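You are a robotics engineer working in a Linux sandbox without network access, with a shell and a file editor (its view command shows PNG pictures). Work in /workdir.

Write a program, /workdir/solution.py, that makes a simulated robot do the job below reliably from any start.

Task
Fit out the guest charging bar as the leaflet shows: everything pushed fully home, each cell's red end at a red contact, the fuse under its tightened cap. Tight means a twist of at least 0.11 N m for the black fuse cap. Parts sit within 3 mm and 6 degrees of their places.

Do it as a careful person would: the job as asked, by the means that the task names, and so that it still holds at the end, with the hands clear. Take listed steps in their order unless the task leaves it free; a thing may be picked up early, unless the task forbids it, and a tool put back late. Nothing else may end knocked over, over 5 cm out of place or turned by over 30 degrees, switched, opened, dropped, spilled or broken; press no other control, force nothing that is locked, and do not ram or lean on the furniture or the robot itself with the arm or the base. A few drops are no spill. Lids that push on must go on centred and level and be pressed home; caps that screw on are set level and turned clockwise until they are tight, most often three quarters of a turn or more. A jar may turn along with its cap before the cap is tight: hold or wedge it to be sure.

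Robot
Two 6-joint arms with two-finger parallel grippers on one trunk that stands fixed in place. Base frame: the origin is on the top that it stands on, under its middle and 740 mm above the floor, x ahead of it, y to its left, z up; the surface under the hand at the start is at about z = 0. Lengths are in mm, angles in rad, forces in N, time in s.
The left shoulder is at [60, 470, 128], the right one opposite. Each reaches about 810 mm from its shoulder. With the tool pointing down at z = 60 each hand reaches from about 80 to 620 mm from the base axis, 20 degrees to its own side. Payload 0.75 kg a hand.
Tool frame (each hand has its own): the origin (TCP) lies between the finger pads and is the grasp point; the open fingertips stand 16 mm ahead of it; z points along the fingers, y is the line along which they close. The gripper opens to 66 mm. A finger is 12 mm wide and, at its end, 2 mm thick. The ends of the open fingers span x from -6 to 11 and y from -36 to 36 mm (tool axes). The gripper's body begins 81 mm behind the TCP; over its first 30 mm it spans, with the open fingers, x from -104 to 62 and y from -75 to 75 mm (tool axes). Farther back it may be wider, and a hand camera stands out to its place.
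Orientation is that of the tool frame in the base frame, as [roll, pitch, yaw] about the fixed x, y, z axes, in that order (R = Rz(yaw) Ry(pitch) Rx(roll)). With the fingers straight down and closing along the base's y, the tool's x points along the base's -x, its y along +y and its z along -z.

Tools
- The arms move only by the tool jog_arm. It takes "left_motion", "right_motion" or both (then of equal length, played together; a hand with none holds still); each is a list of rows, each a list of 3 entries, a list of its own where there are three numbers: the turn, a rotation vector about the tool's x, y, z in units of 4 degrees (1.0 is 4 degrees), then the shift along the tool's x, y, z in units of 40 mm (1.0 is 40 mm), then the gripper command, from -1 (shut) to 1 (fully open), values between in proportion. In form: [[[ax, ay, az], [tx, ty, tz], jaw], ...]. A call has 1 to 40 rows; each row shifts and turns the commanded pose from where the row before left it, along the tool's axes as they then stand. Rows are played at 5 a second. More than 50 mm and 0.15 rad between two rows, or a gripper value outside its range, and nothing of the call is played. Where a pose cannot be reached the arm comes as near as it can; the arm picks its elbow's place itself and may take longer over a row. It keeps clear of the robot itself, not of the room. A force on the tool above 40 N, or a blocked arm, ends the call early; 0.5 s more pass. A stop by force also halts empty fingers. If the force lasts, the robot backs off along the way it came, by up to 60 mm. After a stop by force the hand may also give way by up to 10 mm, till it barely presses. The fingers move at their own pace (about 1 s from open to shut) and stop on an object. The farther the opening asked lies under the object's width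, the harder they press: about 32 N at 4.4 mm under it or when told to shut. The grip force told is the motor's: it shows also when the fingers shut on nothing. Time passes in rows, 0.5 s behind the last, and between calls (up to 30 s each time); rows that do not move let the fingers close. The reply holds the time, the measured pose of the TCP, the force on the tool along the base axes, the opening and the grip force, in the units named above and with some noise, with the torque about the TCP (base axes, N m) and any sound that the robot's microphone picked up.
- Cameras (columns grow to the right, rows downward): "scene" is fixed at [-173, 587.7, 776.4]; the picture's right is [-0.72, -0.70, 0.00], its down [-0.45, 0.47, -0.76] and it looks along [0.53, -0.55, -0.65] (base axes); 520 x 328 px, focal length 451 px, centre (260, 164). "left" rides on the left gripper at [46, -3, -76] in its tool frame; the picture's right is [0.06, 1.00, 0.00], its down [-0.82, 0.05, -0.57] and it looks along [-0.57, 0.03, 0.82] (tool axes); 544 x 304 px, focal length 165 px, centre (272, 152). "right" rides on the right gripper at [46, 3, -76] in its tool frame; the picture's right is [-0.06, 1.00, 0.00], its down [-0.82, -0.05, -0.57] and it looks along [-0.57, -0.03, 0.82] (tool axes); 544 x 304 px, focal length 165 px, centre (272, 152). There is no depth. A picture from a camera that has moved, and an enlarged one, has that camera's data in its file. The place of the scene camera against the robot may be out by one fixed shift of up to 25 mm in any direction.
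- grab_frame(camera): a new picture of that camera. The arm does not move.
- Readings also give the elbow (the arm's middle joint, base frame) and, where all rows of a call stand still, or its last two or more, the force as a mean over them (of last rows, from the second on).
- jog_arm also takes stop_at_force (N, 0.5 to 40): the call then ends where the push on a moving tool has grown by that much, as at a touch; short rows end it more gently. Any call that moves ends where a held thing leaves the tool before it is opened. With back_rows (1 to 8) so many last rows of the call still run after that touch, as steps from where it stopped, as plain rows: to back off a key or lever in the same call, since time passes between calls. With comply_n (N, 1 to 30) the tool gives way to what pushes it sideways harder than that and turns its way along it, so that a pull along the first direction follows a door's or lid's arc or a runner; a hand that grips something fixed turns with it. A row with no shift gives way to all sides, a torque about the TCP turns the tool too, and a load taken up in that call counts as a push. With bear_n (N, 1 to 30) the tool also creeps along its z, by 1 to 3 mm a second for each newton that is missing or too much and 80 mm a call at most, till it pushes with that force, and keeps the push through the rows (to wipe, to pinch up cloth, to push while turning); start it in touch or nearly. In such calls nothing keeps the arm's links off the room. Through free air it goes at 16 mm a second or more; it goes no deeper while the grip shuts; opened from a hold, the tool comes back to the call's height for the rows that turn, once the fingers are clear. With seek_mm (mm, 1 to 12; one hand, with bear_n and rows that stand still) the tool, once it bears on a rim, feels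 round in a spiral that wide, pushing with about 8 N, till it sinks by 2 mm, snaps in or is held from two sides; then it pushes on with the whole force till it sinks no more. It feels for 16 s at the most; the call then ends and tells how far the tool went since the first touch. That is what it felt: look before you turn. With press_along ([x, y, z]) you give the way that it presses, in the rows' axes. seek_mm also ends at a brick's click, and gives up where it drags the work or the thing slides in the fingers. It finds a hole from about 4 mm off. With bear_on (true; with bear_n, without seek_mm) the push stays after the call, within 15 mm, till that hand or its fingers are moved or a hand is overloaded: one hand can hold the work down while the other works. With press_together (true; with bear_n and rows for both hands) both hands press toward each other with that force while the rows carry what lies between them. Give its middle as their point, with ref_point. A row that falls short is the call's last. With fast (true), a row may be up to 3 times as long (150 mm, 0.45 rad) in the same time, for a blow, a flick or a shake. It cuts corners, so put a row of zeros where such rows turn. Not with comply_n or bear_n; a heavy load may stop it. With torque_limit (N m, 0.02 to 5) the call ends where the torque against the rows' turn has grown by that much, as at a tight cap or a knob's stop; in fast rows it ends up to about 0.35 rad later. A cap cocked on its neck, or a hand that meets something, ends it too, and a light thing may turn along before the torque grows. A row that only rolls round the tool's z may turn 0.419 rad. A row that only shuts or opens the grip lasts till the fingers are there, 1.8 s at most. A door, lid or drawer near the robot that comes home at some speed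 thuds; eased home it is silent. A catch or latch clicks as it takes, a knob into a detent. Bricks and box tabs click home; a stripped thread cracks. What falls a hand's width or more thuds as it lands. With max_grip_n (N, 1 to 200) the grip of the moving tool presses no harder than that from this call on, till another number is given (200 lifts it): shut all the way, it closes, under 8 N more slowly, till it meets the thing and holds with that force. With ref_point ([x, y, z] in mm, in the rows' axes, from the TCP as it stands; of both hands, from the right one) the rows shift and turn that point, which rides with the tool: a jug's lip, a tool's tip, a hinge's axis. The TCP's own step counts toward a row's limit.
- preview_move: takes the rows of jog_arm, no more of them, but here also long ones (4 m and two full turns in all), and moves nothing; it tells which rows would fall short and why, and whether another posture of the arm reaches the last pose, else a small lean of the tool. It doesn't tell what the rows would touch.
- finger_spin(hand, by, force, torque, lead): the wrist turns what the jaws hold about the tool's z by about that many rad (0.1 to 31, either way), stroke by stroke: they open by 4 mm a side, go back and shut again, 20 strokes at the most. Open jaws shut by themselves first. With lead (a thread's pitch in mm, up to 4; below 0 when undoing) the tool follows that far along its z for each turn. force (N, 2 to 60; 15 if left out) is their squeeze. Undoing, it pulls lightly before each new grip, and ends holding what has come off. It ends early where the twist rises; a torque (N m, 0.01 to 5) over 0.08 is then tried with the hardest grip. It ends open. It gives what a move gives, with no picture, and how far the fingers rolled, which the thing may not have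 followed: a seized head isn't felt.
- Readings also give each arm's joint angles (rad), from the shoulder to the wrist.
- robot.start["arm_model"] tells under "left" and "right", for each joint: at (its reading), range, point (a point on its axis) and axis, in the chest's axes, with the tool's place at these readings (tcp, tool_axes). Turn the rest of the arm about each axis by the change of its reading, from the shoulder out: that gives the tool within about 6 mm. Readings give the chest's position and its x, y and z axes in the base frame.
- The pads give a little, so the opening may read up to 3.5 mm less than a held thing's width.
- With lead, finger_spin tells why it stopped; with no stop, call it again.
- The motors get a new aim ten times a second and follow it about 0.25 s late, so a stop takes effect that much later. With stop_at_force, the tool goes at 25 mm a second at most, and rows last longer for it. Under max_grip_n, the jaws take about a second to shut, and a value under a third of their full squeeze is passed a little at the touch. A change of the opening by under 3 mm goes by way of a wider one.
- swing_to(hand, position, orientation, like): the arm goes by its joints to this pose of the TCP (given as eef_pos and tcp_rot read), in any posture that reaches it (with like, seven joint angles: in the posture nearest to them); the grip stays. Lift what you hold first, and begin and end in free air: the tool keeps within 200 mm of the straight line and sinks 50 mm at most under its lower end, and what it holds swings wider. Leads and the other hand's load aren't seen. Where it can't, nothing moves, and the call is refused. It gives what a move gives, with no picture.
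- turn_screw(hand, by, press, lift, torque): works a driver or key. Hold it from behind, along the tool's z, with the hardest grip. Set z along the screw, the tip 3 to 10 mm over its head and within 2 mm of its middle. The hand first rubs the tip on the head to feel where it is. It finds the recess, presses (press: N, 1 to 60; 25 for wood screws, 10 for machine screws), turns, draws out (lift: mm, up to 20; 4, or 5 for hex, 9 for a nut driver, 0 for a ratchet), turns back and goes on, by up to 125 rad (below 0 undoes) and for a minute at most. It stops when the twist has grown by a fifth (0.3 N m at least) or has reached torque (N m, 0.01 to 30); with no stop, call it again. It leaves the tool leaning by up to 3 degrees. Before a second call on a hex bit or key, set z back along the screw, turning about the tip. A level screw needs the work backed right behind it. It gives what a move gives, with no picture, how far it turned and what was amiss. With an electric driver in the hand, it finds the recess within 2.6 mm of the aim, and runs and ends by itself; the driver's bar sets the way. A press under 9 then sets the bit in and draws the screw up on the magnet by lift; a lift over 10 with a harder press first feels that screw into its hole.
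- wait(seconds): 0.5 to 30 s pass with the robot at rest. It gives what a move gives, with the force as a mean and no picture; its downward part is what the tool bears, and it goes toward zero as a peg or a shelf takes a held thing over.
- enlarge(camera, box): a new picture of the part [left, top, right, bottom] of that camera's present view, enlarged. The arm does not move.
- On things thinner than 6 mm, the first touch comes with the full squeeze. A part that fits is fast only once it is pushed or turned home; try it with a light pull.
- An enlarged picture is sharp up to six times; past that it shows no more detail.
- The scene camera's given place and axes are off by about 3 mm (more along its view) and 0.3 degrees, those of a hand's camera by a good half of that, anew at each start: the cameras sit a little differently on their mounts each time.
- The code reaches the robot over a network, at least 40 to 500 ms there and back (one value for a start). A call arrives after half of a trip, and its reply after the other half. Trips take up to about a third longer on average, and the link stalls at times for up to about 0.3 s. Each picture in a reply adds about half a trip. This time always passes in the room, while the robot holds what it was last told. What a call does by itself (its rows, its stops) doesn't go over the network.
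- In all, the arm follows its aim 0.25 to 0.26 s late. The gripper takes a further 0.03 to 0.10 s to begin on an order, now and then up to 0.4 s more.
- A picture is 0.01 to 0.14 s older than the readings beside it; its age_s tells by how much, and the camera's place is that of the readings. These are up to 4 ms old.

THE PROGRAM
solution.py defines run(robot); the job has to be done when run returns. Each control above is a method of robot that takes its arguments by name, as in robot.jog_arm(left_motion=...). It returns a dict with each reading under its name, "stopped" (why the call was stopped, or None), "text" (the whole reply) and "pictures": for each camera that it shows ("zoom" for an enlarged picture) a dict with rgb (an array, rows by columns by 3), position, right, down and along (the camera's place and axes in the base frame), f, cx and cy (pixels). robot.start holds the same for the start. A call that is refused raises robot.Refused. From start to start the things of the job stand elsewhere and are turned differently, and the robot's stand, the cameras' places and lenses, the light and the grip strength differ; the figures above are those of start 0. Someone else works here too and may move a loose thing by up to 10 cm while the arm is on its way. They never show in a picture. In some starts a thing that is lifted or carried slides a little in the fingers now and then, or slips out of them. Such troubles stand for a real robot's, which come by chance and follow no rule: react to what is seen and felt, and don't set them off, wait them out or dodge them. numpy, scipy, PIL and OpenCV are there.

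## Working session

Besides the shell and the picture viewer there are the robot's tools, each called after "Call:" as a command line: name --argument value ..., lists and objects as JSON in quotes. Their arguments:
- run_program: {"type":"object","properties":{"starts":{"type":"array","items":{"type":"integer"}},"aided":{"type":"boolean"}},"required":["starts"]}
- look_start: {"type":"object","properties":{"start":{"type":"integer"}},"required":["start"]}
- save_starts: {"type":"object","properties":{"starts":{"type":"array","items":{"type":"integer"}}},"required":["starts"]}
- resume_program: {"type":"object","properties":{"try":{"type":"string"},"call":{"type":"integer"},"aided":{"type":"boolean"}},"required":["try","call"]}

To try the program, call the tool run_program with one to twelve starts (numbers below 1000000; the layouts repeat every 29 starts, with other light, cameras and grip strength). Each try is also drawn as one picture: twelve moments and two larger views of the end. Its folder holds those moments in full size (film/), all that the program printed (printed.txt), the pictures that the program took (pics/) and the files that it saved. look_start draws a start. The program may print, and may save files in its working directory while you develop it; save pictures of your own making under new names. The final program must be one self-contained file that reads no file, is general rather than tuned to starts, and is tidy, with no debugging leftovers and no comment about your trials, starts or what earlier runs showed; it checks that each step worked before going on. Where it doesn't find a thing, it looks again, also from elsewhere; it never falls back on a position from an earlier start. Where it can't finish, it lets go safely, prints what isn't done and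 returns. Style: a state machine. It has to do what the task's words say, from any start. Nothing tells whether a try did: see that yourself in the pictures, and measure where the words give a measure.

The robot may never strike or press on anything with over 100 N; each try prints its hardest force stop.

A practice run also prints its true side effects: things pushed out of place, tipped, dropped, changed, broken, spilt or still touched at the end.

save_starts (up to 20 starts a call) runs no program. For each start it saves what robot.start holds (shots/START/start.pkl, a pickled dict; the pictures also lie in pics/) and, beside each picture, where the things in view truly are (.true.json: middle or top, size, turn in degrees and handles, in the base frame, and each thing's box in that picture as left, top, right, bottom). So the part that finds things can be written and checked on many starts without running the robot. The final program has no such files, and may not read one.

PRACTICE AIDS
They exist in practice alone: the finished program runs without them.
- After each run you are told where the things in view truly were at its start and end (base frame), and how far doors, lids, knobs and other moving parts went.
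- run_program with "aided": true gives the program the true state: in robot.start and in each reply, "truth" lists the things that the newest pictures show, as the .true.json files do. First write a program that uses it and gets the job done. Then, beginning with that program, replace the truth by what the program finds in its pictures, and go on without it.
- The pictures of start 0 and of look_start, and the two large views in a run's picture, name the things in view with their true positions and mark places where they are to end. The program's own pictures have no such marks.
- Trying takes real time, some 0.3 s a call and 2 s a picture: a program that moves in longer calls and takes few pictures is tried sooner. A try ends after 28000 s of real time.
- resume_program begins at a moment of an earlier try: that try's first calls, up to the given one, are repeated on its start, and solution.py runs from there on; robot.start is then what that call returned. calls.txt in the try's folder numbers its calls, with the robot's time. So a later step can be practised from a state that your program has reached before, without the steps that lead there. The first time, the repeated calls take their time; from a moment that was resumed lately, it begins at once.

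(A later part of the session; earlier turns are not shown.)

Call:
run_program --starts '[301,302,304,305,307,308,310,311,314,316,317,332]'

```text
start 301: the program ran to its end; ended at 892 s after 502 calls; force stops 0; side effects: none; picture: runs/032_start301/film.png
truly, at the start (base frame, mm): ceramic fuse middle [378.0, -195.0, 20.0], turned 90.0 degrees; white usb charger middle [389.0, 292.0, 13.0], turned -87.0 degrees; black usb charger middle [348.0, 125.0, 35.0], turned 90.0 degrees; red travel adaptor middle [348.0, 50.0, 29.0], turned 90.0 degrees; silver battery charger middle [348.0, -40.0, 34.0], turned 90.0 degrees; green blanking plug middle [382.0, -316.0, 19.0], turned -55.0 degrees; yellow night light middle [297.0, 228.0, 30.0], turned 128.0 degrees; teal mini fan middle [416.0, 85.0, 55.0], turned 90.0 degrees; blue flat-pin charger middle [416.0, 5.0, 31.0], turned 90.0 degrees; purple cell middle [389.0, -135.0, 35.0], turned -90.0 degrees; purple cell middle [427.0, -135.0, 35.0], turned 90.0 degrees; black fuse cap middle [395.0, -249.0, 13.0], turned -5.0 degrees; plug block middle [378.0, 10.0, 18.0], turned -90.0 degrees; charging bar leaflet middle [563.0, 30.0, 133.0], turned -90.0 degrees; thumb screw middle [312.0, 363.0, 19.0], turned 90.0 degrees; thumb screw middle [268.0, 363.0, 19.0], turned 90.0 degrees
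truly, at the end (base frame, mm): ceramic fuse middle [230.0, -222.0, 45.0], turned -126.0 degrees; white usb charger middle [230.0, 194.0, 51.0], turned 90.0 degrees; black usb charger middle [230.0, 106.0, 51.0], turned 90.0 degrees; red travel adaptor middle [230.0, 18.0, 45.0], turned 90.0 degrees; silver battery charger middle [230.0, -70.0, 50.0], turned 90.0 degrees; green blanking plug middle [230.0, -158.0, 40.0], turned 90.0 degrees; yellow night light middle [230.0, 194.0, 101.0], turned 89.0 degrees; teal mini fan middle [230.0, 108.0, 111.0], turned 91.0 degrees; blue flat-pin charger middle [230.0, 18.0, 75.0], turned 89.0 degrees; purple cell middle [218.0, -70.0, 73.0], turned 90.0 degrees; purple cell middle [243.0, -70.0, 73.0], turned 90.0 degrees; black fuse cap middle [230.0, -222.0, 53.0], turned -103.0 degrees; circuit board middle [266.0, 409.0, 24.0], turned -90.0 degrees; yellow fuse middle [316.0, 409.0, 23.0], turned -90.0 degrees; blue disc middle [240.0, -420.0, 16.0], turned -70.0 degrees; thumb screw middle [268.0, 363.0, 19.0], turned 90.0 degrees
The bar is fitted out.

start 302: the program ran to its end; ended at 1000 s after 493 calls; force stops 0; side effects: none; picture: runs/032_start302/film.png
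truly, at the start (base frame, mm): ceramic fuse middle [378.0, -245.0, 20.0], turned 90.0 degrees; white usb charger middle [386.0, 235.0, 13.0], turned -95.0 degrees; black usb charger middle [198.0, 229.0, 13.0], turned -162.0 degrees; red travel adaptor middle [348.0, 0.0, 29.0], turned 90.0 degrees; silver battery charger middle [348.0, -90.0, 34.0], turned 90.0 degrees; green blanking plug middle [294.0, -181.0, 14.0], turned -87.0 degrees; yellow night light middle [291.0, 175.0, 30.0], turned 19.0 degrees; teal mini fan middle [416.0, 35.0, 55.0], turned 90.0 degrees; blue flat-pin charger middle [292.0, 9.0, 23.0], turned 84.0 degrees; purple cell middle [389.0, -185.0, 35.0], turned -90.0 degrees; purple cell middle [427.0, -185.0, 35.0], turned 90.0 degrees; black fuse cap middle [397.0, -301.0, 13.0], turned 173.0 degrees; plug block middle [378.0, -40.0, 18.0], turned -90.0 degrees; charging bar leaflet middle [567.0, -57.0, 133.0], turned -92.0 degrees; thumb screw middle [312.0, 313.0, 19.0], turned 90.0 degrees; yellow disc middle [370.0, -470.0, 13.0], turned -70.0 degrees
truly, at the end (base frame, mm): ceramic fuse middle [230.0, -272.0, 45.0], turned -129.0 degrees; white usb charger middle [230.0, 144.0, 51.0], turned 90.0 degrees; black usb charger middle [230.0, 56.0, 51.0], turned 90.0 degrees; red travel adaptor middle [230.0, -32.0, 45.0], turned 90.0 degrees; silver battery charger middle [230.0, -120.0, 50.0], turned 90.0 degrees; green blanking plug middle [230.0, -208.0, 40.0], turned 90.0 degrees; yellow night light middle [230.0, 144.0, 101.0], turned 90.0 degrees; teal mini fan middle [230.0, 57.0, 111.0], turned 89.0 degrees; blue flat-pin charger middle [230.0, -31.0, 75.0], turned 90.0 degrees; purple cell middle [242.0, -120.0,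 73.0], turned 90.0 degrees; purple cell middle [217.0, -120.0, 73.0], turned 90.0 degrees; black fuse cap middle [230.0, -272.0, 53.0], turned 95.0 degrees; blue disc middle [240.0, -470.0, 16.0], turned -70.0 degrees; circuit board middle [266.0, 359.0, 24.0], turned -90.0 degrees; battery case middle [245.0, 580.0, 11.0], turned -90.0 degrees; yellow fuse middle [316.0, 359.0, 23.0], turned -90.0 degrees
green blanking plug, grip: the fingers met something
The bar is fitted out.

start 304: the program ran to its end; ended at 862 s after 450 calls; force stops 0; side effects: none; picture: runs/032_start304/film.png
truly, at the start (base frame, mm): ceramic fuse middle [378.0, -245.0, 20.0], turned 90.0 degrees; white usb charger middle [295.0, 40.0, 28.0], turned 90.0 degrees; black usb charger middle [299.0, 114.0, 34.0], turned 44.0 degrees; red travel adaptor middle [348.0, 0.0, 29.0], turned 90.0 degrees; silver battery charger middle [348.0, -90.0, 34.0], turned 90.0 degrees; green blanking plug middle [442.0, -330.0, 19.0], turned 26.0 degrees; yellow night light middle [430.0, 218.0, 11.0], turned 21.0 degrees; teal mini fan middle [416.0, 35.0, 55.0], turned 90.0 degrees; blue flat-pin charger middle [373.0, 255.0, 23.0], turned 106.0 degrees; purple cell middle [389.0, -185.0, 35.0], turned -90.0 degrees; purple cell middle [427.0, -185.0, 35.0], turned 90.0 degrees; black fuse cap middle [334.0, -314.0, 13.0], turned -34.0 degrees; plug block middle [378.0, -40.0, 18.0], turned -90.0 degrees; charging bar leaflet middle [563.0, -54.0, 133.0], turned -89.0 degrees; thumb screw middle [312.0, 313.0, 19.0], turned 90.0 degrees; thumb screw middle [268.0, 313.0, 19.0], turned 90.0 degrees
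truly, at the end (base frame, mm): ceramic fuse middle [230.0, -272.0, 45.0], turned 88.0 degrees; white usb charger middle [230.0, 144.0, 51.0], turned -90.0 degrees; black usb charger middle [230.0, 56.0, 51.0], turned 90.0 degrees; red travel adaptor middle [230.0, -32.0, 45.0], turned -90.0 degrees; silver battery charger middle [230.0, -120.0, 50.0], turned 90.0 degrees; green blanking plug middle [230.0, -209.0, 41.0], turned 90.0 degrees; yellow night light middle [230.0, 144.0, 101.0], turned -90.0 degrees; teal mini fan middle [230.0, 57.0, 111.0], turned 90.0 degrees; blue flat-pin charger middle [230.0, -32.0, 75.0], turned 90.0 degrees; purple cell middle [242.0, -120.0, 73.0], turned 90.0 degrees; purple cell middle [217.0, -120.0, 73.0], turned 90.0 degrees; black fuse cap middle [230.0, -272.0, 53.0], turned -123.0 degrees; blue disc middle [240.0, -470.0, 16.0], turned -70.0 degrees; circuit board middle [266.0, 359.0, 24.0], turned -90.0 degrees; yellow fuse middle [316.0, 359.0, 23.0], turned -90.0 degrees; yellow disc middle [370.0, -470.0, 13.0], turned -70.0 degrees
The bar is fitted out.

start 305: the program ran to its end; ended at 930 s after 485 calls; force stops 0; side effects: none; picture: runs/032_start305/film.png
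truly, at the start (base frame, mm): white usb charger middle [347.0, 60.0, 32.0], turned -67.0 degrees; black usb charger middle [398.0, 125.0, 35.0], turned 90.0 degrees; red travel adaptor middle [480.0, 268.0, 24.0], turned -160.0 degrees; silver battery charger middle [398.0, -40.0, 34.0], turned 90.0 degrees; green blanking plug middle [345.0, -146.0, 21.0], turned -172.0 degrees; yellow night light middle [395.0, 271.0, 30.0], turned -105.0 degrees; teal mini fan middle [466.0, 85.0, 55.0], turned 90.0 degrees; blue flat-pin charger middle [466.0, 5.0, 31.0], turned 90.0 degrees; purple cell middle [440.0, -154.0, 35.0], turned 83.0 degrees; purple cell middle [478.0, -135.0, 35.0], turned 90.0 degrees; black fuse cap middle [354.0, -326.0, 13.0], turned 16.0 degrees; thumb screw middle [318.0, 363.0, 19.0], turned 90.0 degrees; plug block middle [428.0, 10.0, 18.0], turned -90.0 degrees; thumb screw middle [362.0, 363.0, 19.0], turned 90.0 degrees; circuit board middle [316.0, 409.0, 24.0], turned -90.0 degrees; small parts block middle [330.0, 395.0, 10.0], turned -90.0 degrees
truly, at the end (base frame, mm): white usb charger middle [280.0, 194.0, 51.0], turned -90.0 degrees; black usb charger middle [280.0, 106.0, 51.0], turned 90.0 degrees; red travel adaptor middle [280.0, 18.0, 45.0], turned 90.0 degrees; silver battery charger middle [280.0, -70.0, 50.0], turned 90.0 degrees; green blanking plug middle [280.0, -158.0, 40.0], turned -90.0 degrees; yellow night light middle [280.0, 195.0, 101.0], turned 90.0 degrees; teal mini fan middle [280.0, 107.0, 111.0], turned 88.0 degrees; blue flat-pin charger middle [280.0, 18.0, 75.0], turned 90.0 degrees; purple cell middle [267.0, -70.0, 73.0], turned 90.0 degrees; purple cell middle [292.0, -70.0, 73.0], turned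 91.0 degrees; black fuse cap middle [280.0, -222.0, 53.0], turned 128.0 degrees; circuit board middle [316.0, 409.0, 24.0], turned -90.0 degrees; blue disc middle [290.0, -420.0, 16.0], turned -70.0 degrees; thumb screw middle [318.0, 363.0, 19.0], turned 90.0 degrees; yellow fuse middle [366.0, 409.0, 23.0], turned -90.0 degrees; small parts block middle [330.0, 395.0, 10.0], turned -90.0 degrees
The bar is fitted out.

start 307: the program ran to its end; ended at 953 s after 527 calls; force stops 0; side effects: none; picture: runs/032_start307/film.png
truly, at the start (base frame, mm): ceramic fuse middle [428.0, -195.0, 20.0], turned 90.0 degrees; white usb charger middle [525.0, 231.0, 13.0], turned 16.0 degrees; black usb charger middle [347.0, 86.0, 34.0], turned 8.0 degrees; red travel adaptor middle [461.0, 278.0, 24.0], turned -11.0 degrees; silver battery charger middle [398.0, -40.0, 34.0], turned 90.0 degrees; green blanking plug middle [398.0, -130.0, 24.0], turned 90.0 degrees; yellow night light middle [522.0, 175.0, 24.0], turned 179.0 degrees; teal mini fan middle [466.0, 85.0, 55.0], turned 90.0 degrees; blue flat-pin charger middle [515.0, -43.0, 17.0], turned 90.0 degrees; purple cell middle [440.0, -135.0, 35.0], turned -90.0 degrees; purple cell middle [478.0, -135.0, 35.0], turned 90.0 degrees; black fuse cap middle [447.0, -273.0, 13.0], turned 39.0 degrees; plug block middle [428.0, 10.0, 18.0], turned -90.0 degrees; thumb screw middle [318.0, 363.0, 19.0], turned 90.0 degrees; thumb screw middle [362.0, 363.0, 19.0], turned 90.0 degrees; blue disc middle [290.0, -420.0, 16.0], turned -70.0 degrees
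truly, at the end (base frame, mm): ceramic fuse middle [280.0, -222.0, 45.0], turned 58.0 degrees; white usb charger middle [280.0, 194.0, 51.0], turned -90.0 degrees; black usb charger middle [280.0, 106.0, 51.0], turned -90.0 degrees; red travel adaptor middle [280.0, 18.0, 45.0], turned -90.0 degrees; silver battery charger middle [280.0, -70.0, 50.0], turned 90.0 degrees; green blanking plug middle [280.0, -158.0, 40.0], turned -90.0 degrees; yellow night light middle [280.0, 193.0, 101.0], turned 92.0 degrees; teal mini fan middle [280.0, 106.0, 111.0], turned 89.0 degrees; blue flat-pin charger middle [280.0, 19.0, 75.0], turned 91.0 degrees; purple cell middle [292.0, -70.0, 73.0], turned 90.0 degrees; purple cell middle [267.0, -70.0, 73.0], turned 90.0 degrees; black fuse cap middle [280.0, -222.0, 53.0], turned -23.0 degrees; circuit board middle [316.0, 409.0, 24.0], turned -90.0 degrees; blue disc middle [290.0, -420.0, 16.0], turned -70.0 degrees; thumb screw middle [318.0, 363.0, 19.0], turned 90.0 degrees; yellow fuse middle [366.0, 409.0, 23.0], turned -90.0 degrees
white USB charger, grip: the fingers met something
blue flat-pin charger, grip: the fingers met something
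The bar is fitted out.

start 308: the program ran to its end; ended at 980 s after 460 calls; force stops 0; side effects: none; picture: runs/032_start308/film.png
truly, at the start (base frame, mm): ceramic fuse middle [428.0, -295.0, 20.0], turned 90.0 degrees; white usb charger middle [431.0, 214.0, 13.0], turned -156.0 degrees; black usb charger middle [344.0, 136.0, 25.0], turned -90.0 degrees; red travel adaptor middle [351.0, 32.0, 27.0], turned -109.0 degrees; silver battery charger middle [398.0, -140.0, 34.0], turned 90.0 degrees; green blanking plug middle [436.0, -420.0, 19.0], turned -161.0 degrees; yellow night light middle [499.0, 185.0, 11.0], turned -174.0 degrees; teal mini fan middle [466.0, -15.0, 55.0], turned 90.0 degrees; blue flat-pin charger middle [347.0, -295.0, 25.0], turned -90.0 degrees; purple cell middle [439.0, -235.0, 35.0], turned -90.0 degrees; purple cell middle [477.0, -235.0, 35.0], turned 90.0 degrees; black fuse cap middle [376.0, -416.0, 13.0], turned -11.0 degrees; plug block middle [428.0, -90.0, 18.0], turned -90.0 degrees; thumb screw middle [362.0, 263.0, 19.0], turned 90.0 degrees; thumb screw middle [318.0, 263.0, 19.0], turned 90.0 degrees; small parts block middle [330.0, 295.0, 10.0], turned -90.0 degrees
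truly, at the end (base frame, mm): ceramic fuse middle [280.0, -321.0, 45.0], turned -34.0 degrees; white usb charger middle [280.0, 94.0, 51.0], turned 90.0 degrees; black usb charger middle [280.0, 6.0, 51.0], turned 90.0 degrees; red travel adaptor middle [280.0, -82.0, 45.0], turned 90.0 degrees; silver battery charger middle [280.0, -170.0, 50.0], turned 90.0 degrees; green blanking plug middle [280.0, -258.0, 40.0], turned -90.0 degrees; yellow night light middle [280.0, 94.0, 101.0], turned 88.0 degrees; teal mini fan middle [280.0, 6.0, 111.0], turned 90.0 degrees; blue flat-pin charger middle [280.0, -82.0, 75.0], turned 89.0 degrees; purple cell middle [267.0, -170.0, 73.0], turned 90.0 degrees; purple cell middle [292.0, -170.0, 73.0], turned 90.0 degrees; black fuse cap middle [280.0, -322.0, 53.0], turned -52.0 degrees; blue disc middle [290.0, -520.0, 16.0], turned -70.0 degrees; battery case middle [295.0, 530.0, 11.0], turned -90.0 degrees; circuit board middle [316.0, 309.0, 24.0], turned -90.0 degrees; yellow disc middle [420.0, -520.0, 13.0], turned -70.0 degrees
The bar is fitted out.

start 310: the program ran to its end; ended at 977 s after 512 calls; force stops 0; side effects: none; picture: runs/032_start310/film.png
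truly, at the start (base frame, mm): ceramic fuse middle [428.0, -95.0, 20.0], turned 90.0 degrees; white usb charger middle [456.0, 380.0, 13.0], turned 131.0 degrees; black usb charger middle [348.0, 289.0, 29.0], turned 90.0 degrees; red travel adaptor middle [398.0, 150.0, 29.0], turned 90.0 degrees; silver battery charger middle [398.0, 60.0, 34.0], turned 90.0 degrees; green blanking plug middle [353.0, -209.0, 19.0], turned 168.0 degrees; yellow night light middle [466.0, 265.0, 45.0], turned 90.0 degrees; teal mini fan middle [466.0, 185.0, 55.0], turned 90.0 degrees; purple cell middle [439.0, -35.0, 35.0], turned -90.0 degrees; purple cell middle [477.0, -35.0, 35.0], turned 90.0 degrees; black fuse cap middle [443.0, -181.0, 13.0], turned 74.0 degrees; plug block middle [428.0, 110.0, 18.0], turned -90.0 degrees; thumb screw middle [362.0, 463.0, 19.0], turned 90.0 degrees; thumb screw middle [318.0, 463.0, 19.0], turned 90.0 degrees; charging bar leaflet middle [616.0, 90.0, 133.0], turned -91.0 degrees; blue disc middle [290.0, -320.0, 16.0], turned -70.0 degrees
truly, at the end (base frame, mm): ceramic fuse middle [280.0, -121.0, 45.0], turned 35.0 degrees; white usb charger middle [280.0, 294.0, 51.0], turned -90.0 degrees; black usb charger middle [280.0, 206.0, 51.0], turned 90.0 degrees; red travel adaptor middle [280.0, 118.0, 45.0], turned 90.0 degrees; silver battery charger middle [280.0, 30.0, 50.0], turned 90.0 degrees; green blanking plug middle [280.0, -58.0, 40.0], turned -90.0 degrees; yellow night light middle [280.0, 294.0, 101.0], turned 90.0 degrees; teal mini fan middle [280.0, 206.0, 111.0], turned 90.0 degrees; blue flat-pin charger middle [280.0, 118.0, 75.0], turned 90.0 degrees; purple cell middle [267.0, 29.0, 74.0], turned 90.0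 degrees; purple cell middle [292.0, 29.0, 74.0], turned 90.0 degrees; black fuse cap middle [280.0, -122.0, 53.0], turned -64.0 degrees; thumb screw middle [318.0, 463.0, 19.0], turned 90.0 degrees; circuit board middle [316.0, 509.0, 24.0], turned -90.0 degrees; winder foot middle [300.0, -490.0, 58.0], turned -90.0 degrees; small parts block middle [330.0, 495.0, 10.0], turned -90.0 degrees
The bar is fitted out.

start 311: the program ran to its end; ended at 870 s after 447 calls; force stops 0; side effects: none; picture: runs/032_start311/film.png
truly, at the start (base frame, mm): ceramic fuse middle [428.0, -195.0, 20.0], turned 90.0 degrees; white usb charger middle [345.0, 164.0, 28.0], turned -90.0 degrees; black usb charger middle [548.0, 247.0, 13.0], turned -89.0 degrees; red travel adaptor middle [428.0, 314.0, 24.0], turned 171.0 degrees; silver battery charger middle [398.0, -40.0, 34.0], turned 90.0 degrees; green blanking plug middle [391.0, -309.0, 19.0], turned 71.0 degrees; yellow night light middle [347.0, 286.0, 30.0], turned 145.0 degrees; teal mini fan middle [466.0, 85.0, 55.0], turned 90.0 degrees; blue flat-pin charger middle [546.0, -290.0, 23.0], turned -101.0 degrees; purple cell middle [440.0, -135.0, 35.0], turned -90.0 degrees; purple cell middle [478.0, -135.0, 35.0], turned 90.0 degrees; black fuse cap middle [332.0, -319.0, 13.0], turned -65.0 degrees; plug block middle [428.0, 10.0, 18.0], turned -90.0 degrees; thumb screw middle [318.0, 363.0, 19.0], turned 90.0 degrees; thumb screw middle [362.0, 363.0, 19.0], turned 90.0 degrees; charging bar leaflet middle [629.0, -10.0, 133.0], turned -90.0 degrees
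truly, at the end (base frame, mm): ceramic fuse middle [280.0, -222.0, 45.0], turned 90.0 degrees; white usb charger middle [280.0, 194.0, 51.0], turned 90.0 degrees; black usb charger middle [280.0, 106.0, 51.0], turned 90.0 degrees; red travel adaptor middle [280.0, 18.0, 45.0], turned 90.0 degrees; silver battery charger middle [280.0, -70.0, 50.0], turned 90.0 degrees; green blanking plug middle [280.0, -158.0, 40.0], turned -90.0 degrees; yellow night light middle [280.0, 194.0, 101.0], turned -90.0 degrees; teal mini fan middle [280.0, 106.0, 111.0], turned 90.0 degrees; blue flat-pin charger middle [280.0, 18.0, 76.0], turned -89.0 degrees; purple cell middle [268.0, -70.0, 73.0], turned 90.0 degrees; purple cell middle [292.0, -70.0, 73.0], turned 90.0 degrees; black fuse cap middle [280.0, -222.0, 53.0], turned 150.0 degrees; circuit board middle [316.0, 409.0, 24.0], turned -90.0 degrees; blue disc middle [290.0, -420.0, 16.0], turned -70.0 degrees; thumb screw middle [318.0, 363.0, 19.0], turned 90.0 degrees; yellow fuse middle [366.0, 409.0, 23.0], turned -90.0 degrees
The bar is fitted out.

start 314: the program ran to its end; ended at 1146 s after 618 calls; force stops 0; side effects: none; picture: runs/032_start314/film.png
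truly, at the start (base frame, mm): ceramic fuse middle [378.0, -245.0, 20.0], turned 90.0 degrees; white usb charger middle [496.0, 236.0, 13.0], turned -168.0 degrees; black usb charger middle [298.0, 95.0, 32.0], turned 120.0 degrees; red travel adaptor middle [348.0, 0.0, 29.0], turned 90.0 degrees; silver battery charger middle [348.0, -90.0, 34.0], turned 90.0 degrees; green blanking plug middle [457.0, -353.0, 19.0], turned 130.0 degrees; yellow night light middle [468.0, 19.0, 12.0], turned 25.0 degrees; teal mini fan middle [416.0, 35.0, 55.0], turned 90.0 degrees; blue flat-pin charger middle [416.0, -45.0, 31.0], turned 90.0 degrees; purple cell middle [389.0, -185.0, 35.0], turned -90.0 degrees; purple cell middle [427.0, -185.0, 35.0], turned 90.0 degrees; black fuse cap middle [266.0, -361.0, 13.0], turned 144.0 degrees; plug block middle [378.0, -40.0, 18.0], turned -90.0 degrees; charging bar leaflet middle [579.0, -60.0, 133.0], turned -90.0 degrees; yellow disc middle [370.0, -470.0, 13.0], turned -70.0 degrees; thumb screw middle [312.0, 313.0, 19.0], turned 90.0 degrees
truly, at the end (base frame, mm): ceramic fuse middle [230.0, -272.0, 45.0], turned 89.0 degrees; white usb charger middle [230.0, 144.0, 51.0], turned 90.0 degrees; black usb charger middle [230.0, 56.0, 51.0], turned -90.0 degrees; red travel adaptor middle [230.0, -32.0, 45.0], turned -90.0 degrees; silver battery charger middle [230.0, -120.0, 50.0], turned 90.0 degrees; green blanking plug middle [230.0, -208.0, 40.0], turned 90.0 degrees; yellow night light middle [48.0, -41.0, 11.0], turned 134.0 degrees; teal mini fan middle [230.0, 55.0, 111.0], turned 90.0 degrees; blue flat-pin charger middle [230.0, -32.0, 75.0], turned 90.0 degrees; purple cell middle [242.0, -120.0, 73.0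], turned 90.0 degrees; purple cell middle [217.0, -120.0, 73.0], turned 90.0 degrees; black fuse cap middle [230.0, -272.0, 53.0], turned 14.0 degrees; blue disc middle [240.0, -470.0, 16.0], turned -70.0 degrees; circuit board middle [266.0, 359.0, 24.0], turned -90.0 degrees; battery case middle [245.0, 580.0, 11.0], turned -90.0 degrees; yellow fuse middle [316.0, 359.0, 23.0], turned -90.0 degrees
yellow night light, set_down: stopped in row 39 (left hand): the held thing left the tool; the commanded pose 
yellow night light, set_down: it slipped out of the fingers
yellow night light, search: it was not where it had been
yellow night light, grip: the fingers did not close on it as planned
yellow night light, search: it was not where it had been
yellow night light, approach: it is no longer there
yellow night light, grip: the fingers did not close on it as planned
yellow night light, grip: the fingers met something
yellow night light, grip: the fingers did not close on it as planned
yellow night light, approach: it is no longer there
yellow night light, approach: it is no longer there
yellow night light, search: it was not where it had been
Not done: yellow night light

start 316: the program ran to its end; ended at 869 s after 479 calls; force stops 0; side effects: none; picture: runs/032_start316/film.png
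truly, at the start (base frame, mm): white usb charger middle [448.0, 331.0, 13.0], turned 18.0 degrees; black usb charger middle [346.0, 282.0, 29.0], turned 95.0 degrees; red travel adaptor middle [398.0, 100.0, 29.0], turned 90.0 degrees; silver battery charger middle [398.0, 10.0, 34.0], turned 90.0 degrees; green blanking plug middle [480.0, -217.0, 19.0], turned 167.0 degrees; yellow night light middle [340.0, 90.0, 30.0], turned -116.0 degrees; teal mini fan middle [466.0, 135.0, 55.0], turned 90.0 degrees; blue flat-pin charger middle [466.0, 55.0, 31.0], turned 90.0 degrees; purple cell middle [440.0, -85.0, 35.0], turned -90.0 degrees; purple cell middle [478.0, -85.0, 35.0], turned 90.0 degrees; black fuse cap middle [412.0, -256.0, 13.0], turned -26.0 degrees; plug block middle [428.0, 60.0, 18.0], turned -90.0 degrees; thumb screw middle [318.0, 413.0, 19.0], turned 90.0 degrees; thumb screw middle [362.0, 413.0, 19.0], turned 90.0 degrees; small parts block middle [330.0, 445.0, 10.0], turned -90.0 degrees; circuit board middle [316.0, 459.0, 24.0], turned -90.0 degrees
truly, at the end (base frame, mm): black usb charger middle [280.0, 156.0, 51.0], turned 90.0 degrees; red travel adaptor middle [280.0, 68.0, 45.0], turned -90.0 degrees; silver battery charger middle [280.0, -20.0, 50.0], turned 90.0 degrees; green blanking plug middle [280.0, -108.0, 40.0], turned 90.0 degrees; yellow night light middle [281.0, 244.0, 101.0], turned 91.0 degrees; teal mini fan middle [280.0, 156.0, 111.0], turned 90.0 degrees; blue flat-pin charger middle [280.0, 69.0, 75.0], turned 90.0 degrees; purple cell middle [292.0, -21.0, 74.0], turned 90.0 degrees; purple cell middle [267.0, -21.0, 74.0], turned 90.0 degrees; black fuse cap middle [280.0, -172.0, 53.0], turned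 -55.0 degrees; circuit board middle [316.0, 459.0, 24.0], turned -90.0 degrees; thumb screw middle [318.0, 413.0, 19.0], turned 90.0 degrees; winder foot middle [300.0, -540.0, 58.0], turned -90.0 degrees; yellow fuse middle [366.0, 459.0, 23.0], turned -90.0 degrees; small parts block middle [330.0, 445.0, 10.0], turned -90.0 degrees; thumb screw middle [362.0, 413.0, 19.0], turned 90.0 degrees
blue flat-pin charger, grip: the fingers met something
The bar is fitted out.

start 317: the program ran to its end; ended at 439 s after 194 calls; force stops 0; side effects: none; picture: runs/032_start317/film.png
truly, at the start (base frame, mm): ceramic fuse middle [428.0, -145.0, 20.0], turned 90.0 degrees; white usb charger middle [464.0, 381.0, 13.0], turned 59.0 degrees; black usb charger middle [436.0, 310.0, 13.0], turned -110.0 degrees; red travel adaptor middle [350.0, 282.0, 25.0], turned -91.0 degrees; silver battery charger middle [398.0, 10.0, 34.0], turned 90.0 degrees; green blanking plug middle [465.0, -213.0, 19.0], turned -147.0 degrees; yellow night light middle [466.0, 215.0, 45.0], turned 90.0 degrees; teal mini fan middle [466.0, 135.0, 55.0], turned 90.0 degrees; blue flat-pin charger middle [348.0, 127.0, 28.0], turned 57.0 degrees; purple cell middle [439.0, -85.0, 35.0], turned -90.0 degrees; purple cell middle [477.0, -85.0, 35.0], turned 90.0 degrees; black fuse cap middle [581.0, -216.0, 13.0], turned 69.0 degrees; plug block middle [428.0, 60.0, 18.0], turned -90.0 degrees; thumb screw middle [362.0, 413.0, 19.0], turned 90.0 degrees; thumb screw middle [318.0, 413.0, 19.0], turned 90.0 degrees; yellow fuse middle [366.0, 459.0, 23.0], turned -90.0 degrees
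truly, at the end (base frame, mm): ceramic fuse middle [427.0, -141.0, 20.0], turned 90.0 degrees; white usb charger middle [464.0, 381.0, 13.0], turned 59.0 degrees; black usb charger middle [435.0, 311.0, 13.0], turned -109.0 degrees; red travel adaptor middle [350.0, 286.0, 24.0], turned -90.0 degrees; silver battery charger middle [398.0, 14.0, 34.0], turned 90.0 degrees; green blanking plug middle [426.0, -222.0, 14.0], turned -118.0 degrees; yellow night light middle [466.0, 219.0, 45.0], turned 90.0 degrees; teal mini fan middle [466.0, 139.0, 55.0], turned 90.0 degrees; blue flat-pin charger middle [348.0, 130.0, 27.0], turned 73.0 degrees; purple cell middle [439.0, -81.0, 35.0], turned -90.0 degrees; purple cell middle [477.0, -81.0, 35.0], turned 90.0 degrees; black fuse cap middle [581.0, -216.0, 13.0], turned 69.0 degrees; circuit board middle [316.0, 459.0, 24.0], turned -90.0 degrees; winder foot middle [300.0, -540.0, 58.0], turned -90.0 degrees; thumb screw middle [318.0, 413.0, 19.0], turned 90.0 degrees; small parts block middle [330.0, 445.0, 10.0], turned -90.0 degrees
fuse, approach: it is no longer there
fuse, grip: the fingers met something
fuse, grip: the fingers met something
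fuse, grip: the fingers met something
fuse, grip: the fingers met something
fuse, grip: the fingers met something
fuse, grip: the fingers met something
fuse, approach: it is no longer there
fuse, grip: the fingers met something
fuse, grip: the fingers did not close on it as planned
fuse, approach: it is no longer there
fuse, grip: the fingers met something
Not done: fuse, fuse cap, green blanking plug, silver battery charger, purple cell, purple cell, red travel adaptor, black USB charger, white USB charger, blue flat-pin charger, teal mini fan, yellow night light

start 332: the program ran to its end; ended at 1193 s after 645 calls; force stops 1, the hardest at 42 N; side effects: none; picture: runs/032_start332/film.png
truly, at the start (base frame, mm): white usb charger middle [574.0, 153.0, 13.0], turned -48.0 degrees; black usb charger middle [346.0, -13.0, 27.0], turned 90.0 degrees; red travel adaptor middle [402.0, 176.0, 24.0], turned 98.0 degrees; silver battery charger middle [399.0, -140.0, 34.0], turned 89.0 degrees; green blanking plug middle [572.0, -395.0, 19.0], turned 108.0 degrees; yellow night light middle [469.0, 64.0, 45.0], turned 89.0 degrees; teal mini fan middle [469.0, -16.0, 55.0], turned 89.0 degrees; blue flat-pin charger middle [488.0, -361.0, 14.0], turned 166.0 degrees; purple cell middle [440.0, -235.0, 35.0], turned -91.0 degrees; purple cell middle [478.0, -236.0, 35.0], turned 89.0 degrees; black fuse cap middle [219.0, -290.0, 13.0], turned -144.0 degrees; plug block middle [430.0, -90.0, 18.0], turned -91.0 degrees; thumb screw middle [318.0, 263.0, 19.0], turned 90.0 degrees; thumb screw middle [362.0, 263.0, 19.0], turned 90.0 degrees; circuit board middle [316.0, 309.0, 24.0], turned -90.0 degrees; small parts block middle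 [330.0, 295.0, 10.0], turned -90.0 degrees
truly, at the end (base frame, mm): white usb charger middle [280.0, 94.0, 51.0], turned -90.0 degrees; black usb charger middle [280.0, 6.0, 51.0], turned -90.0 degrees; red travel adaptor middle [280.0, -82.0, 45.0], turned -90.0 degrees; silver battery charger middle [280.0, -170.0, 50.0], turned 90.0 degrees; green blanking plug middle [280.0, -258.0, 40.0], turned 90.0 degrees; yellow night light middle [280.0, 93.0, 101.0], turned 88.0 degrees; teal mini fan middle [280.0, 5.0, 111.0], turned 91.0 degrees; blue flat-pin charger middle [281.0, -82.0, 76.0], turned -89.0 degrees; purple cell middle [267.0, -170.0, 73.0], turned 89.0 degrees; purple cell middle [292.0, -170.0, 73.0], turned 90.0 degrees; black fuse cap middle [280.0, -322.0, 53.0], turned 98.0 degrees; blue disc middle [290.0, -520.0, 16.0], turned -70.0 degrees; battery case middle [295.0, 530.0, 11.0], turned -90.0 degrees; circuit board middle [316.0, 309.0, 24.0], turned -90.0 degrees; orange case lid middle [420.0, 530.0, 9.0], turned -90.0 degrees; yellow disc middle [420.0, -520.0, 13.0], turned -70.0 degrees
fuse cap, insert: stopped in row 6 (right hand): the force on the tool passed its limit at 42 N (the readings 
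The bar is fitted out.
```

```bash
cd /workdir/dev; grep -v "== " ../runs/032_start317/log.txt | cut -c1-190 | head -80; cat src/50_calib.py; sed -n '/^class Rig/,/^class Hold/p' src/75_rig.py
```

```text
[4 12s] tips [ 3.3 -0.4 -4. 0. -0. 0.1] 0.51
[5 12s] bar 0.82 [280.1 67.2 0. 0. 0. 0.4] [ 0. 0. 0. -0.22 -0.23 -0.01]
[7 16s] bar 0.79 [280.1 66.1 0. 0. 0. -0.3] [ 0. 0.04 0. -0.17 -0.36 0.75]
[9 21s] bar 0.89 [279.2 67.2 0. 0. 0. -0.1] [-0.01 -0.16 0.2 -0.23 -0.32 0.41]
[12 29s] tips [ 1.7 0. -2. 0.1 -0. -0.1] 0.62
[13 29s] bar 0.92 [279. 67.5 0. 0. 0. -0.2] [ 0.05 -0.25 -0.05 -0.25 0.34 -2.58]
[15 33s] bar 0.78 [279.4 67.8 0. 0. 0. -0.1] [ 0.07 -0.19 -0.09 -0.37 0.3 -2.66]
[17 38s] bar 0.95 [279.1 68.1 0. 0. 0. -0.3] [ 0.34 -0.31 0.1 -0.4 0.18 -2.19]
[42 73s] found red travel adaptor [352.3 280.7 19.9 22.6 -3.1 -91.1] 0.68 1.00
[42 73s] found green blanking plug [ 465.3 -212.9 19. 0. -0. 32.2] 0.69 1.00
[42 73s] found blue flat-pin charger [350.1 126.7 21.2 -11.8 -7.8 57.3] 0.72 1.00
[42 73s] found teal mini fan [466.7 134.5 23.7 -0. 0. 90.4] 0.55 1.00
[42 73s] found yellow night light [466.7 214.3 23.8 -0. 0. 89.9] 0.67 1.00
[42 73s] found purple cell [440.2 -85.1 35.8 90. -0.5 -0.2] 0.54 1.00
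[42 73s] found purple cell [478.2 -85.3 37.1 90. -7.8 179.6] 0.50 1.00
[42 73s] found silver battery charger [398.4 9.9 23.8 -0. 0. 89.9] 0.70 1.00
[42 73s] found black USB charger [ 446.1 304.8 13. 90. -0. -109.8] 0.66 1.00
[42 73s] found fuse cap [ 583.8 -215.6 0.3 -0. 0. 90.4] 0.73 1.00
[42 73s] found white USB charger [ 456.2 385.1 13. -90. 0. -121.3] 0.68 1.00
[42 73s] found fuse [ 428.1 -145.3 3.9 -0. -0. 0.1] 0.51 1.00
[46 103s] located [ 448.7 -161.5 23.4 -90. 44.4 89.9] [0.54 0.54 0.5 ] 0.89 moved [ 20.6 -16.2 19.5 -0.2 -90. 0. ]
[46 103s] leg right w 6.30 tilt -50.00 tool [ 418.3 -166. 39.8 159.9 38.2 167.1] goal [ 184. -170. 3.1 -90. 60. 90. ] False
[50 120s] near [ 0.4 -1.2 -0.6 0. 0.2 -0.3] 0.41 0.08 47.88 1.00
[50 120s] SETBACK it is no longer there
[54 127s] located [ 451.1 -170.4 3.1 -90. 7.4 89.4] [0.58 0.51 0.51] 1.00 moved [ 2.4 -8.9 -20.3 0. -0. -0.4]
[54 127s] leg right w 32 tilt -180.00 tool [ 435. -177.3 16. 180. -7.6 89.4] goal [ 183.5 -165.9 3.1 -90. 15. 105. ] False
[57 134s] near [-1. 1.3 -4.9 -0.1 -0.3 0.1] 0.46 0.22 46.64 1.00
[59 136s] near [-0.3 -0.2 -0.1 -0.1 0.3 0.1] 0.45 0.80 38.16 1.00
[60 138s] miss 18 [-0.1 0.65 -0.83] [2.6, 1.3, 3.7]
[62 142s] miss 0 [-0.78 1.69 -6.67] [-21.0, -19.1, 19.1]
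[62 142s] SETBACK the fingers met something
[67 149s] located [ 420.5 -169.7 3.1 90. 7.4 89.6] [0.48 0.47 0.47] 1.00 moved [-29.3 -0.3 5. -0.1 -7.4 179.7]
[67 149s] leg right w 32 tilt -180.00 tool [ 436.4 -176.8 16. -180. -7.6 89.6] goal [ 184. -170. 3.1 90. 15. -90. ] False
[70 157s] near [ 1.2 1.1 -4. -0.1 0.1 0. ] 0.44 0.28 46.55 1.00
[72 159s] near [ 0.4 -0.7 0.1 -0.1 0.2 -0. ] 0.49 0.82 36.93 1.00
[73 162s] miss 18 [-0.35 -1.36 -0.45] [3.0, 0.7, 10.8]
[76 166s] miss 0 [-2.68 1.29 -5.89] [-10.0, -12.8, 21.0]
[76 166s] SETBACK the fingers met something
[81 174s] located [ 423.3 -169.6 3.1 -90. 1.2 -90.5] [0.45 0.47 0.45] 1.00 moved [ 1.3 -0.4 3.9 -0. -0.3 -0. ]
[81 174s] leg right w 32 tilt -180.00 tool [ 439.2 -175.3 16.7 -180. -1.2 89.5] goal [ 184. -170. 3.1 -90. 0. 90. ] False
[84 187s] near [ 0.2 0.6 -1.4 0. 0.8 0. ] 0.53 0.83 35.79 1.00
[86 189s] near [ 0.1 -0.2 0.2 0. 0.2 -0. ] 0.53 0.00 0.00 1.00
[89 194s] miss 18 [-1.92 -2.14 -8. ] [-0.3, 0.7, 26.9]
[89 194s] SETBACK the fingers met something
[94 202s] located [ 405.4 -169.6 3.1 -89.6 -5.7 -90. ] [0.22 0.38 0.47] 1.00 moved [-18.1 -0.4 1.2 -0. -1.3 0.5]
[94 202s] leg right w 32 tilt -180.00 tool [ 421.3 -174.5 16.3 179.6 -9.3 90.1] goal [ 184. -170. 3.1 -90. -15. 90. ] False
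[97 214s] near [ 0.8 0.5 -4.4 -0.1 1.6 0.3] 0.42 0.24 48.65 1.00
[99 216s] near [ 1.1 -0.4 -1. -0.1 -2.2 -0.4] 0.46 0.81 36.18 1.00
[100 219s] miss 18 [0.42 0.4 3.46] [11.9, 8.3, -1.9]
[100 219s] SETBACK the fingers met something
[105 227s] located [ 420.5 -169.4 4.3 90. -36.6 89.3] [0.44 0.42 0.47] 1.00 moved [13.2 0. 6.6 0. 0.9 -0.7]
[105 227s] leg right w 32 tilt -180.00 tool [ 436.4 -172.1 18.1 -180. 21.6 -90.7] goal [181.9 -72. 3.1 90. -15. -60. ] False
[108 245s] near [ 0.3 0.4 0.8 0. -1.1 -0.3] 0.47 0.47 88.16 1.00
[110 247s] near [-0.1 -0. -0.7 -0.1 -0.1 -0.2] 0.47 0.50 87.75 1.00
[111 250s] miss 18 [ 0.67 -0.96 -0.91] [2.7, 0.8, 4.3]
[114 254s] miss 0 [-2.06 2.13 -1.97] [-2.6, -8.7, 9.2]
[114 254s] SETBACK the fingers met something
[119 262s] located [ 463.2 -168.1 4.6 90. 53.8 -90. ] [0.35 0.27 0.47] 1.00 moved [ 42.6 0.9 0.1 0.1 -125.5 -126.7]
[119 262s] leg right w 32 tilt -180.00 tool [ 447.2 -171.2 18.2 -180. 23.8 -90. ] goal [ 184. -170. 3.1 90. 30. -90. ] False
[122 274s] near [ 0.8 0.5 0.3 -0. -0.1 -0.2] 0.49 0.49 87.97 1.00
[124 276s] near [ 0.5 -0.6 -0. -0. 0.1 0. ] 0.49 0.50 88.31 1.00
[127 281s] miss 18 [1.18 0.59 0.6 ] [11.2, 5.5, -2.6]
[130 286s] miss 0 [-4.01 2.29 -1.84] [9.8, -0.2, 1.6]
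[130 286s] SETBACK the fingers met something
[135 294s] located [ 430.3 -169.7 8.2 -90. 65.3 -90. ] [0.41 0.44 0.21] 1.00 moved [ -34.3 -1.4 3.4 0. -9.6 -179.6]
[135 294s] leg right w 32 tilt -180.00 tool [ 446.3 -180.1 17.1 180. 50.3 -90. ] goal [ 183.5 -165.9 3.1 -90. 15. 105. ] False
[138 304s] near [ 0.6 0.8 -3.4 0.2 0.1 0.1] 0.43 0.50 51.40 1.00
[140 306s] near [ 0.4 0.3 -0.7 0.2 -0. 0.1] 0.34 0.15 39.62 1.00
[140 306s] SETBACK it is no longer there
[145 315s] located [ 417.4 -168.1 3.9 90. -23.5 89.8] [0.42 0.53 0. ] 1.00 moved [-13.5 0.8 -0.9 -0. -0.1 -0.3]
[145 315s] leg right w 32 tilt -180.00 tool [ 433.4 -172.9 17. 180. -8.5 89.8] goal [ 184. -170. 3.1 90. -15. -90. ] False
[148 332s] near [-1.1 1.3 -0.7 -0. -0.4 -0.6] 0.32 0.31 41.20 1.00
[150 335s] near [-0.2 0. -0.2 -0. -0. 0.4] 0.30 0.00 0.00 1.00
[153 340s] miss 18 [-2.22 -0.34 -6.61] [4.2, -2.1, 23.9]
[153 340s] SETBACK the fingers met something
[158 353s] located [ 447.9 -171.6 7.4 -90. -66. 89.8] [0.49 0.47 0.49] 1.00 moved [ 31.8 -4.9 4.5 -0.5 -151.1 -97. ]
[158 353s] leg right w 32 tilt -180.00 tool [ 431.9 -173.9 21.2 180. 21. -90.2] goal [ 184. -170. 3.1 -90. -45. 90. ] False
[161 362s] near [-0.2 2.2 -0.3 -0.1 0.7 0.6] 0.48 0.47 88.28 1.00
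[163 364s] near [-0.3 -0.5 -0.1 0.1 0.3 0.3] 0.47 0.43 88.06 1.00
[166 369s] miss 18 [-2.4 -0.89 -1.3 ] [9.0, 6.0, 3.7]

# ---------------------------------------------------------------- calibration on the bar

def fit_fingertips(arm, pictures):
    """Where the fingertips truly are in the told frame of the tool, from pictures of the empty hand."""
    tip = FINGER.solids[0].points + EY * arm.opening / 2
    tips = Shape([Solid(tip * (1, side, 1), kind=DARK_INSIDE) for side in (1, -1)])
    views = [View(picture, arm.told_mount, arm.white) for picture in pictures]
    return fit_shape(views, tips, pose(), (5, 3, 2, 1.2, 0.7), (pose(), stiffness(3, 0.003)))


def find_bar(view):
    """The bar in a view whose camera may be off by some degrees, from its row of white squares."""
    shade = view.image().mean(-1)
    bright = shade > 0.62 * cv2.dilate(shade, np.ones((9, 9)))
    squares = []
    for contour in cv2.findContours(cv2.erode(bright.astype(np.uint8), np.ones((2, 2))), cv2.RETR_LIST,
                                    cv2.CHAIN_APPROX_SIMPLE)[0]:
        flat = view.on_level(contour[:, 0], PLATE_TOP)[:, :2].astype(np.float32)
        middle, sides, _ = cv2.minAreaRect(flat)
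        if 60 < min(sides) and max(sides) < 115 and cv2.contourArea(flat) > 0.8 * sides[0] * sides[1]:
            squares.append(np.r_[middle, 0])
    fits = []
    pairs = [(a, b) for a, b in itertools.permutations(squares, 2) if 65 < norm(b - a) < 115]
    for a, b in sorted(pairs, key=lambda pair: norm((pair[0] + pair[1]) / 2 - view.camera[:3, 3]))[:2]:
        for index in (-1.5, -0.5, 0.5, 1.5):
            guess = pose((a + b) / 2 - index * PITCH * unit(b - a), axes_from(EZ, b - a))
            fits.append(fit_shape([view], BAR, guess, (16, 12, 9, 6, 4, 2.5, 1.5)))
    fits = [fit for fit in fits if fit.support > 0.5 and fit.length > 900 and lean_of(fit.frame) < 20 * DEG]
    return max(fits, key=lambda fit: (fit.support - 0.5) * fit.length, default=None)


@dataclass
class Sighting:
    """The bar as a hand's camera saw it at some reading of the joints."""
    arm: Arm
    joints: np.ndarray
    camera: np.ndarray
    weight: np.ndarray

    @staticmethod
    def of(arm, view, fit):
        lever = np.eye(6)
        lever[:3, 3:] = np.cross(view.camera[:3, 3] - fit.frame[:3, 3], np.eye(3))
        doubt = 6 * lever @ np.linalg.inv(fit.information + stiffness(100.0, 1.0)) @ lever.T
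        doubt += np.linalg.inv(stiffness(0.6, 0.2 * DEG))
        return Sighting(arm, arm.joints, inv(fit.frame) @ view.camera, np.linalg.cholesky(np.linalg.inv(doubt)).T)


def calibrate(arms, sightings, bar, bar_doubt):
    """Set each arm's joint offsets and stand so that all sightings agree. Returns the bar's pose."""
    spreads = np.r_[np.tile(np.r_[np.array([1, 1, 1, 4, 4, 4]) * DEG, 1.5, 1.5, 1.5], 2), bar_doubt, bar_doubt, bar_doubt / 300]
    state = np.r_[np.concatenate([np.r_[arm.offsets, arm.stand] for arm in arms]), 0, 0, 0]
    for count in range(6):
        placed = nudged(bar, np.r_[state[18:20], 0, 0, 0, state[20]])
        system, pull = np.diag(1 / spreads ** 2), -state / spreads ** 2
        for sighting in sightings:
            arm = sighting.arm
            k = 9 * arms.index(arm)
            joints, shoulder = sighting.joints + state[k:k + 6], arm.shoulder + state[k + 6:k + 9]
            tool = forward(shoulder, joints)
            camera, seen = tool @ arm.mount, placed @ sighting.camera
            rows = np.zeros((6, 21))
            rows[:, k:k + 6] = jacobian(shoulder, joints)
            rows[:3, k:k + 6] += np.cross(rows[3:, k:k + 6].T, camera[:3, 3] - tool[:3, 3]).T
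            rows[:3, k + 6:k + 9] = np.eye(3)
            rows[:2, 18:20] = -np.eye(2)
            rows[:, 20] = -np.r_[np.cross(EZ, seen[:3, 3] - placed[:3, 3]), EZ]
            rows, miss = sighting.weight @ rows, sighting.weight @ gap(seen, camera)
            trust = 1.0 if count < 2 else 1 / (1 + miss @ miss / 25)
            system += trust * rows.T @ rows
            pull += trust * rows.T @ miss
        state += np.linalg.solve(system, pull)
    for k, arm in enumerate(arms):
        arm.offsets, arm.stand = state[9 * k:9 * k + 6], state[9 * k + 6:9 * k + 9]
    return nudged(bar, np.r_[state[18:20], 0, 0, 0, state[20]])

class Rig:
    """The two arms in the scene; one works while the other is parked."""

    def __init__(self, robot, scene):
        self.arms = [Arm(robot, "left"), Arm(robot, "right")]
        self.scene, self.sightings = scene, []

    def other(self, arm):
        return self.arms[arm is self.arms[0]]

    def home(self, arm):
        return pose((230, arm.sign * 480, 260), DOWN)

    def parked(self, arm):
        return norm(arm.tool[:3, 3] - self.home(arm)[:3, 3]) < 60

    def park(self, arm):
        if not self.parked(arm):
            arm.swing(route_to(arm, self.home(arm), self.scene.things()) or [arm.joints_for(self.home(arm))])

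    def travel(self, arm, route):
        if route is None:
            raise Setback("there is no clear way")
        self.park(self.other(arm))
        unless_stopped(arm.swing(route))

    def look_at(self, target, distance, points, dislike, upright=0.0):
        """Photograph the points along the least disliked of the VIEW_WAYS to the target that a camera can take."""
        things, options = self.scene.things(), []
        for arm in self.arms:
            tools = viewpoints(arm, target, distance)
            costs = (dislike[:, None] + upright * (1 - (tools @ arm.mount)[..., 1, 0])).ravel()
            tools = tools.reshape(-1, 4, 4)
            joints = arm.joints_for(tools)
            costs += 0.15 * np.abs(joints - arm.joints).sum(1) + 0.3 * self.parked(arm)
            options += [(costs[k], arm, tools[k]) for k in np.flatnonzero(leeway(joints) > 0.08)]
        for _, arm, tool in sorted(options, key=lambda option: option[0]):
            if clearance(apply(tool, np.vstack([both_fingers(FINGER_POINTS, OPEN), BODY_POINTS])), things) > 22:
                route = route_to(arm, tool, things)
                if route:
                    arm.jaw = 1.0
                    self.travel(arm, route)
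                    return arm, arm.photograph(points)
        return None, None

    def hidden(self, target, distance, points, without):
        """For each of the VIEW_WAYS to a target, the share of the points that other things hide."""
        things = self.scene.things(without)
        return np.array([1 - in_sight(target + distance * way, points, things).mean() for way in VIEW_WAYS])

    def look_twice(self, target, distance, radius, points, without):
        """Views of a place from two sides, from which as few of the points as possible are hidden."""
        hidden, views = self.hidden(target, distance, points, without), []
        for apart, strictness in ((15 * DEG, 1.5), (45 * DEG, 6)):
            angles = np.arccos(np.clip(VIEW_WAYS @ (unit(views[0].camera[:3, 3] - target) if views else EZ), -1, 1))
            view = self.look_at(target, distance, target + radius * sphere_points(30), 4 * hidden + strictness * (angles - apart) ** 2)[1]
            views += [view] if view else []
        return views

    def sight_bar(self, arm, view, reaches):
        """Add what a view shows of the bar to the calibration."""
        bar = self.scene.bar
        fit = None if bar is None else fit_shape([view], BAR, bar, reaches, None, self.scene.things(BAR, TRUNK, LEAFLET))
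        if reaches[0] > 10 and (fit is None or fit.support < 0.62):
            found = find_bar(view)
            fit = found if found and (fit is None or found.frame[:3, 1] @ bar[:3, 1] > 0 and found.support > fit.support) else fit
        if fit is None or fit.support < 0.5 or fit.length < 600:
            return None
        self.sightings.append(Sighting.of(arm, view, fit))
        bar = pose(fit.frame[:3, 3] * (1, 1, 0), axes_from(EZ, fit.frame[:3, 1])) if bar is None else bar
        self.scene.bar = calibrate(self.arms, self.sightings, bar, 100.0)
        return fit

    def calibrate(self, arm):
        """Find the arm's fingertips in its camera, and its joints' offsets and the colour white on the bar."""
        good = 0
        for x, y, z, yaw in ((240, 130, 270, 0), (300, 190, 230, -75), (330, 100, 200, 50),
                             (260, 20, 250, 0), (200, 60, 280, -20), (340, 260, 260, -30)):
            self.travel(arm, [arm.joints_for(pose((x, arm.sign * y, z), turn(EZ * arm.sign * yaw * DEG) @ DOWN))])
            if arm.mount is arm.told_mount:
                tips = fit_fingertips(arm, [arm.photograph(apply(arm.tool, box(20, 84, (-8, 20)))).picture])
                arm.mount = inv(tips.frame) @ arm.told_mount if tips.support > 0.4 else arm.mount
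                D.log("tips", ps(tips.frame), tips.support)  #D
            bar = self.scene.bar
            view = arm.photograph(box((150, 380), (-380, 380), 80) if bar is None else apply(bar, box(160, (-290, 260), (30, 40))))
            fit = self.sight_bar(arm, view, (25, 16, 12, 9, 6, 4, 2.5, 1.5))
            D.log("bar", fit and fit.support, ps(self.scene.bar), arm.offsets / DEG)  #D
            if fit:
                plates = apply(fit.frame, np.vstack([rectangle(64, 64, PLATE_TOP, y=k * PITCH) for k in range(-2, 3)]))
                pixels = view.project(plates[view.shows(plates)])[0]
                arm.white = np.percentile(view.sample(pixels[None])[0] * view.white, 75, axis=0)
                good += 1
            if good == 3:
                return
        if good < 2:
            raise Setback("the bar is not to be seen")

    def survey(self, shift):
        """Views of the whole work place from above, from stations shifted by so much."""
        shots = []
        for side, (x, y) in itertools.product((-1, 1), ((-60, 100), (-60, 300), (95, 300), (95, 100), (250, 100), (250, 300))):
            target = apply(self.scene.bar, (x, side * y - 10, 20)) + shift
            arm, view = self.look_at(target, 310, target + box(200, 420, 0), 6 * norm(VIEW_WAYS[:, :2]), 3.0)
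            if view:
                shots.append((arm, arm.joints, view))
                self.sight_bar(arm, view, (6, 4, 2.5, 1.5))
        for arm, joints, view in shots:
            view.camera = arm.tool_at(joints) @ arm.mount
        return [view for _, _, view in shots]


class Hold:
```

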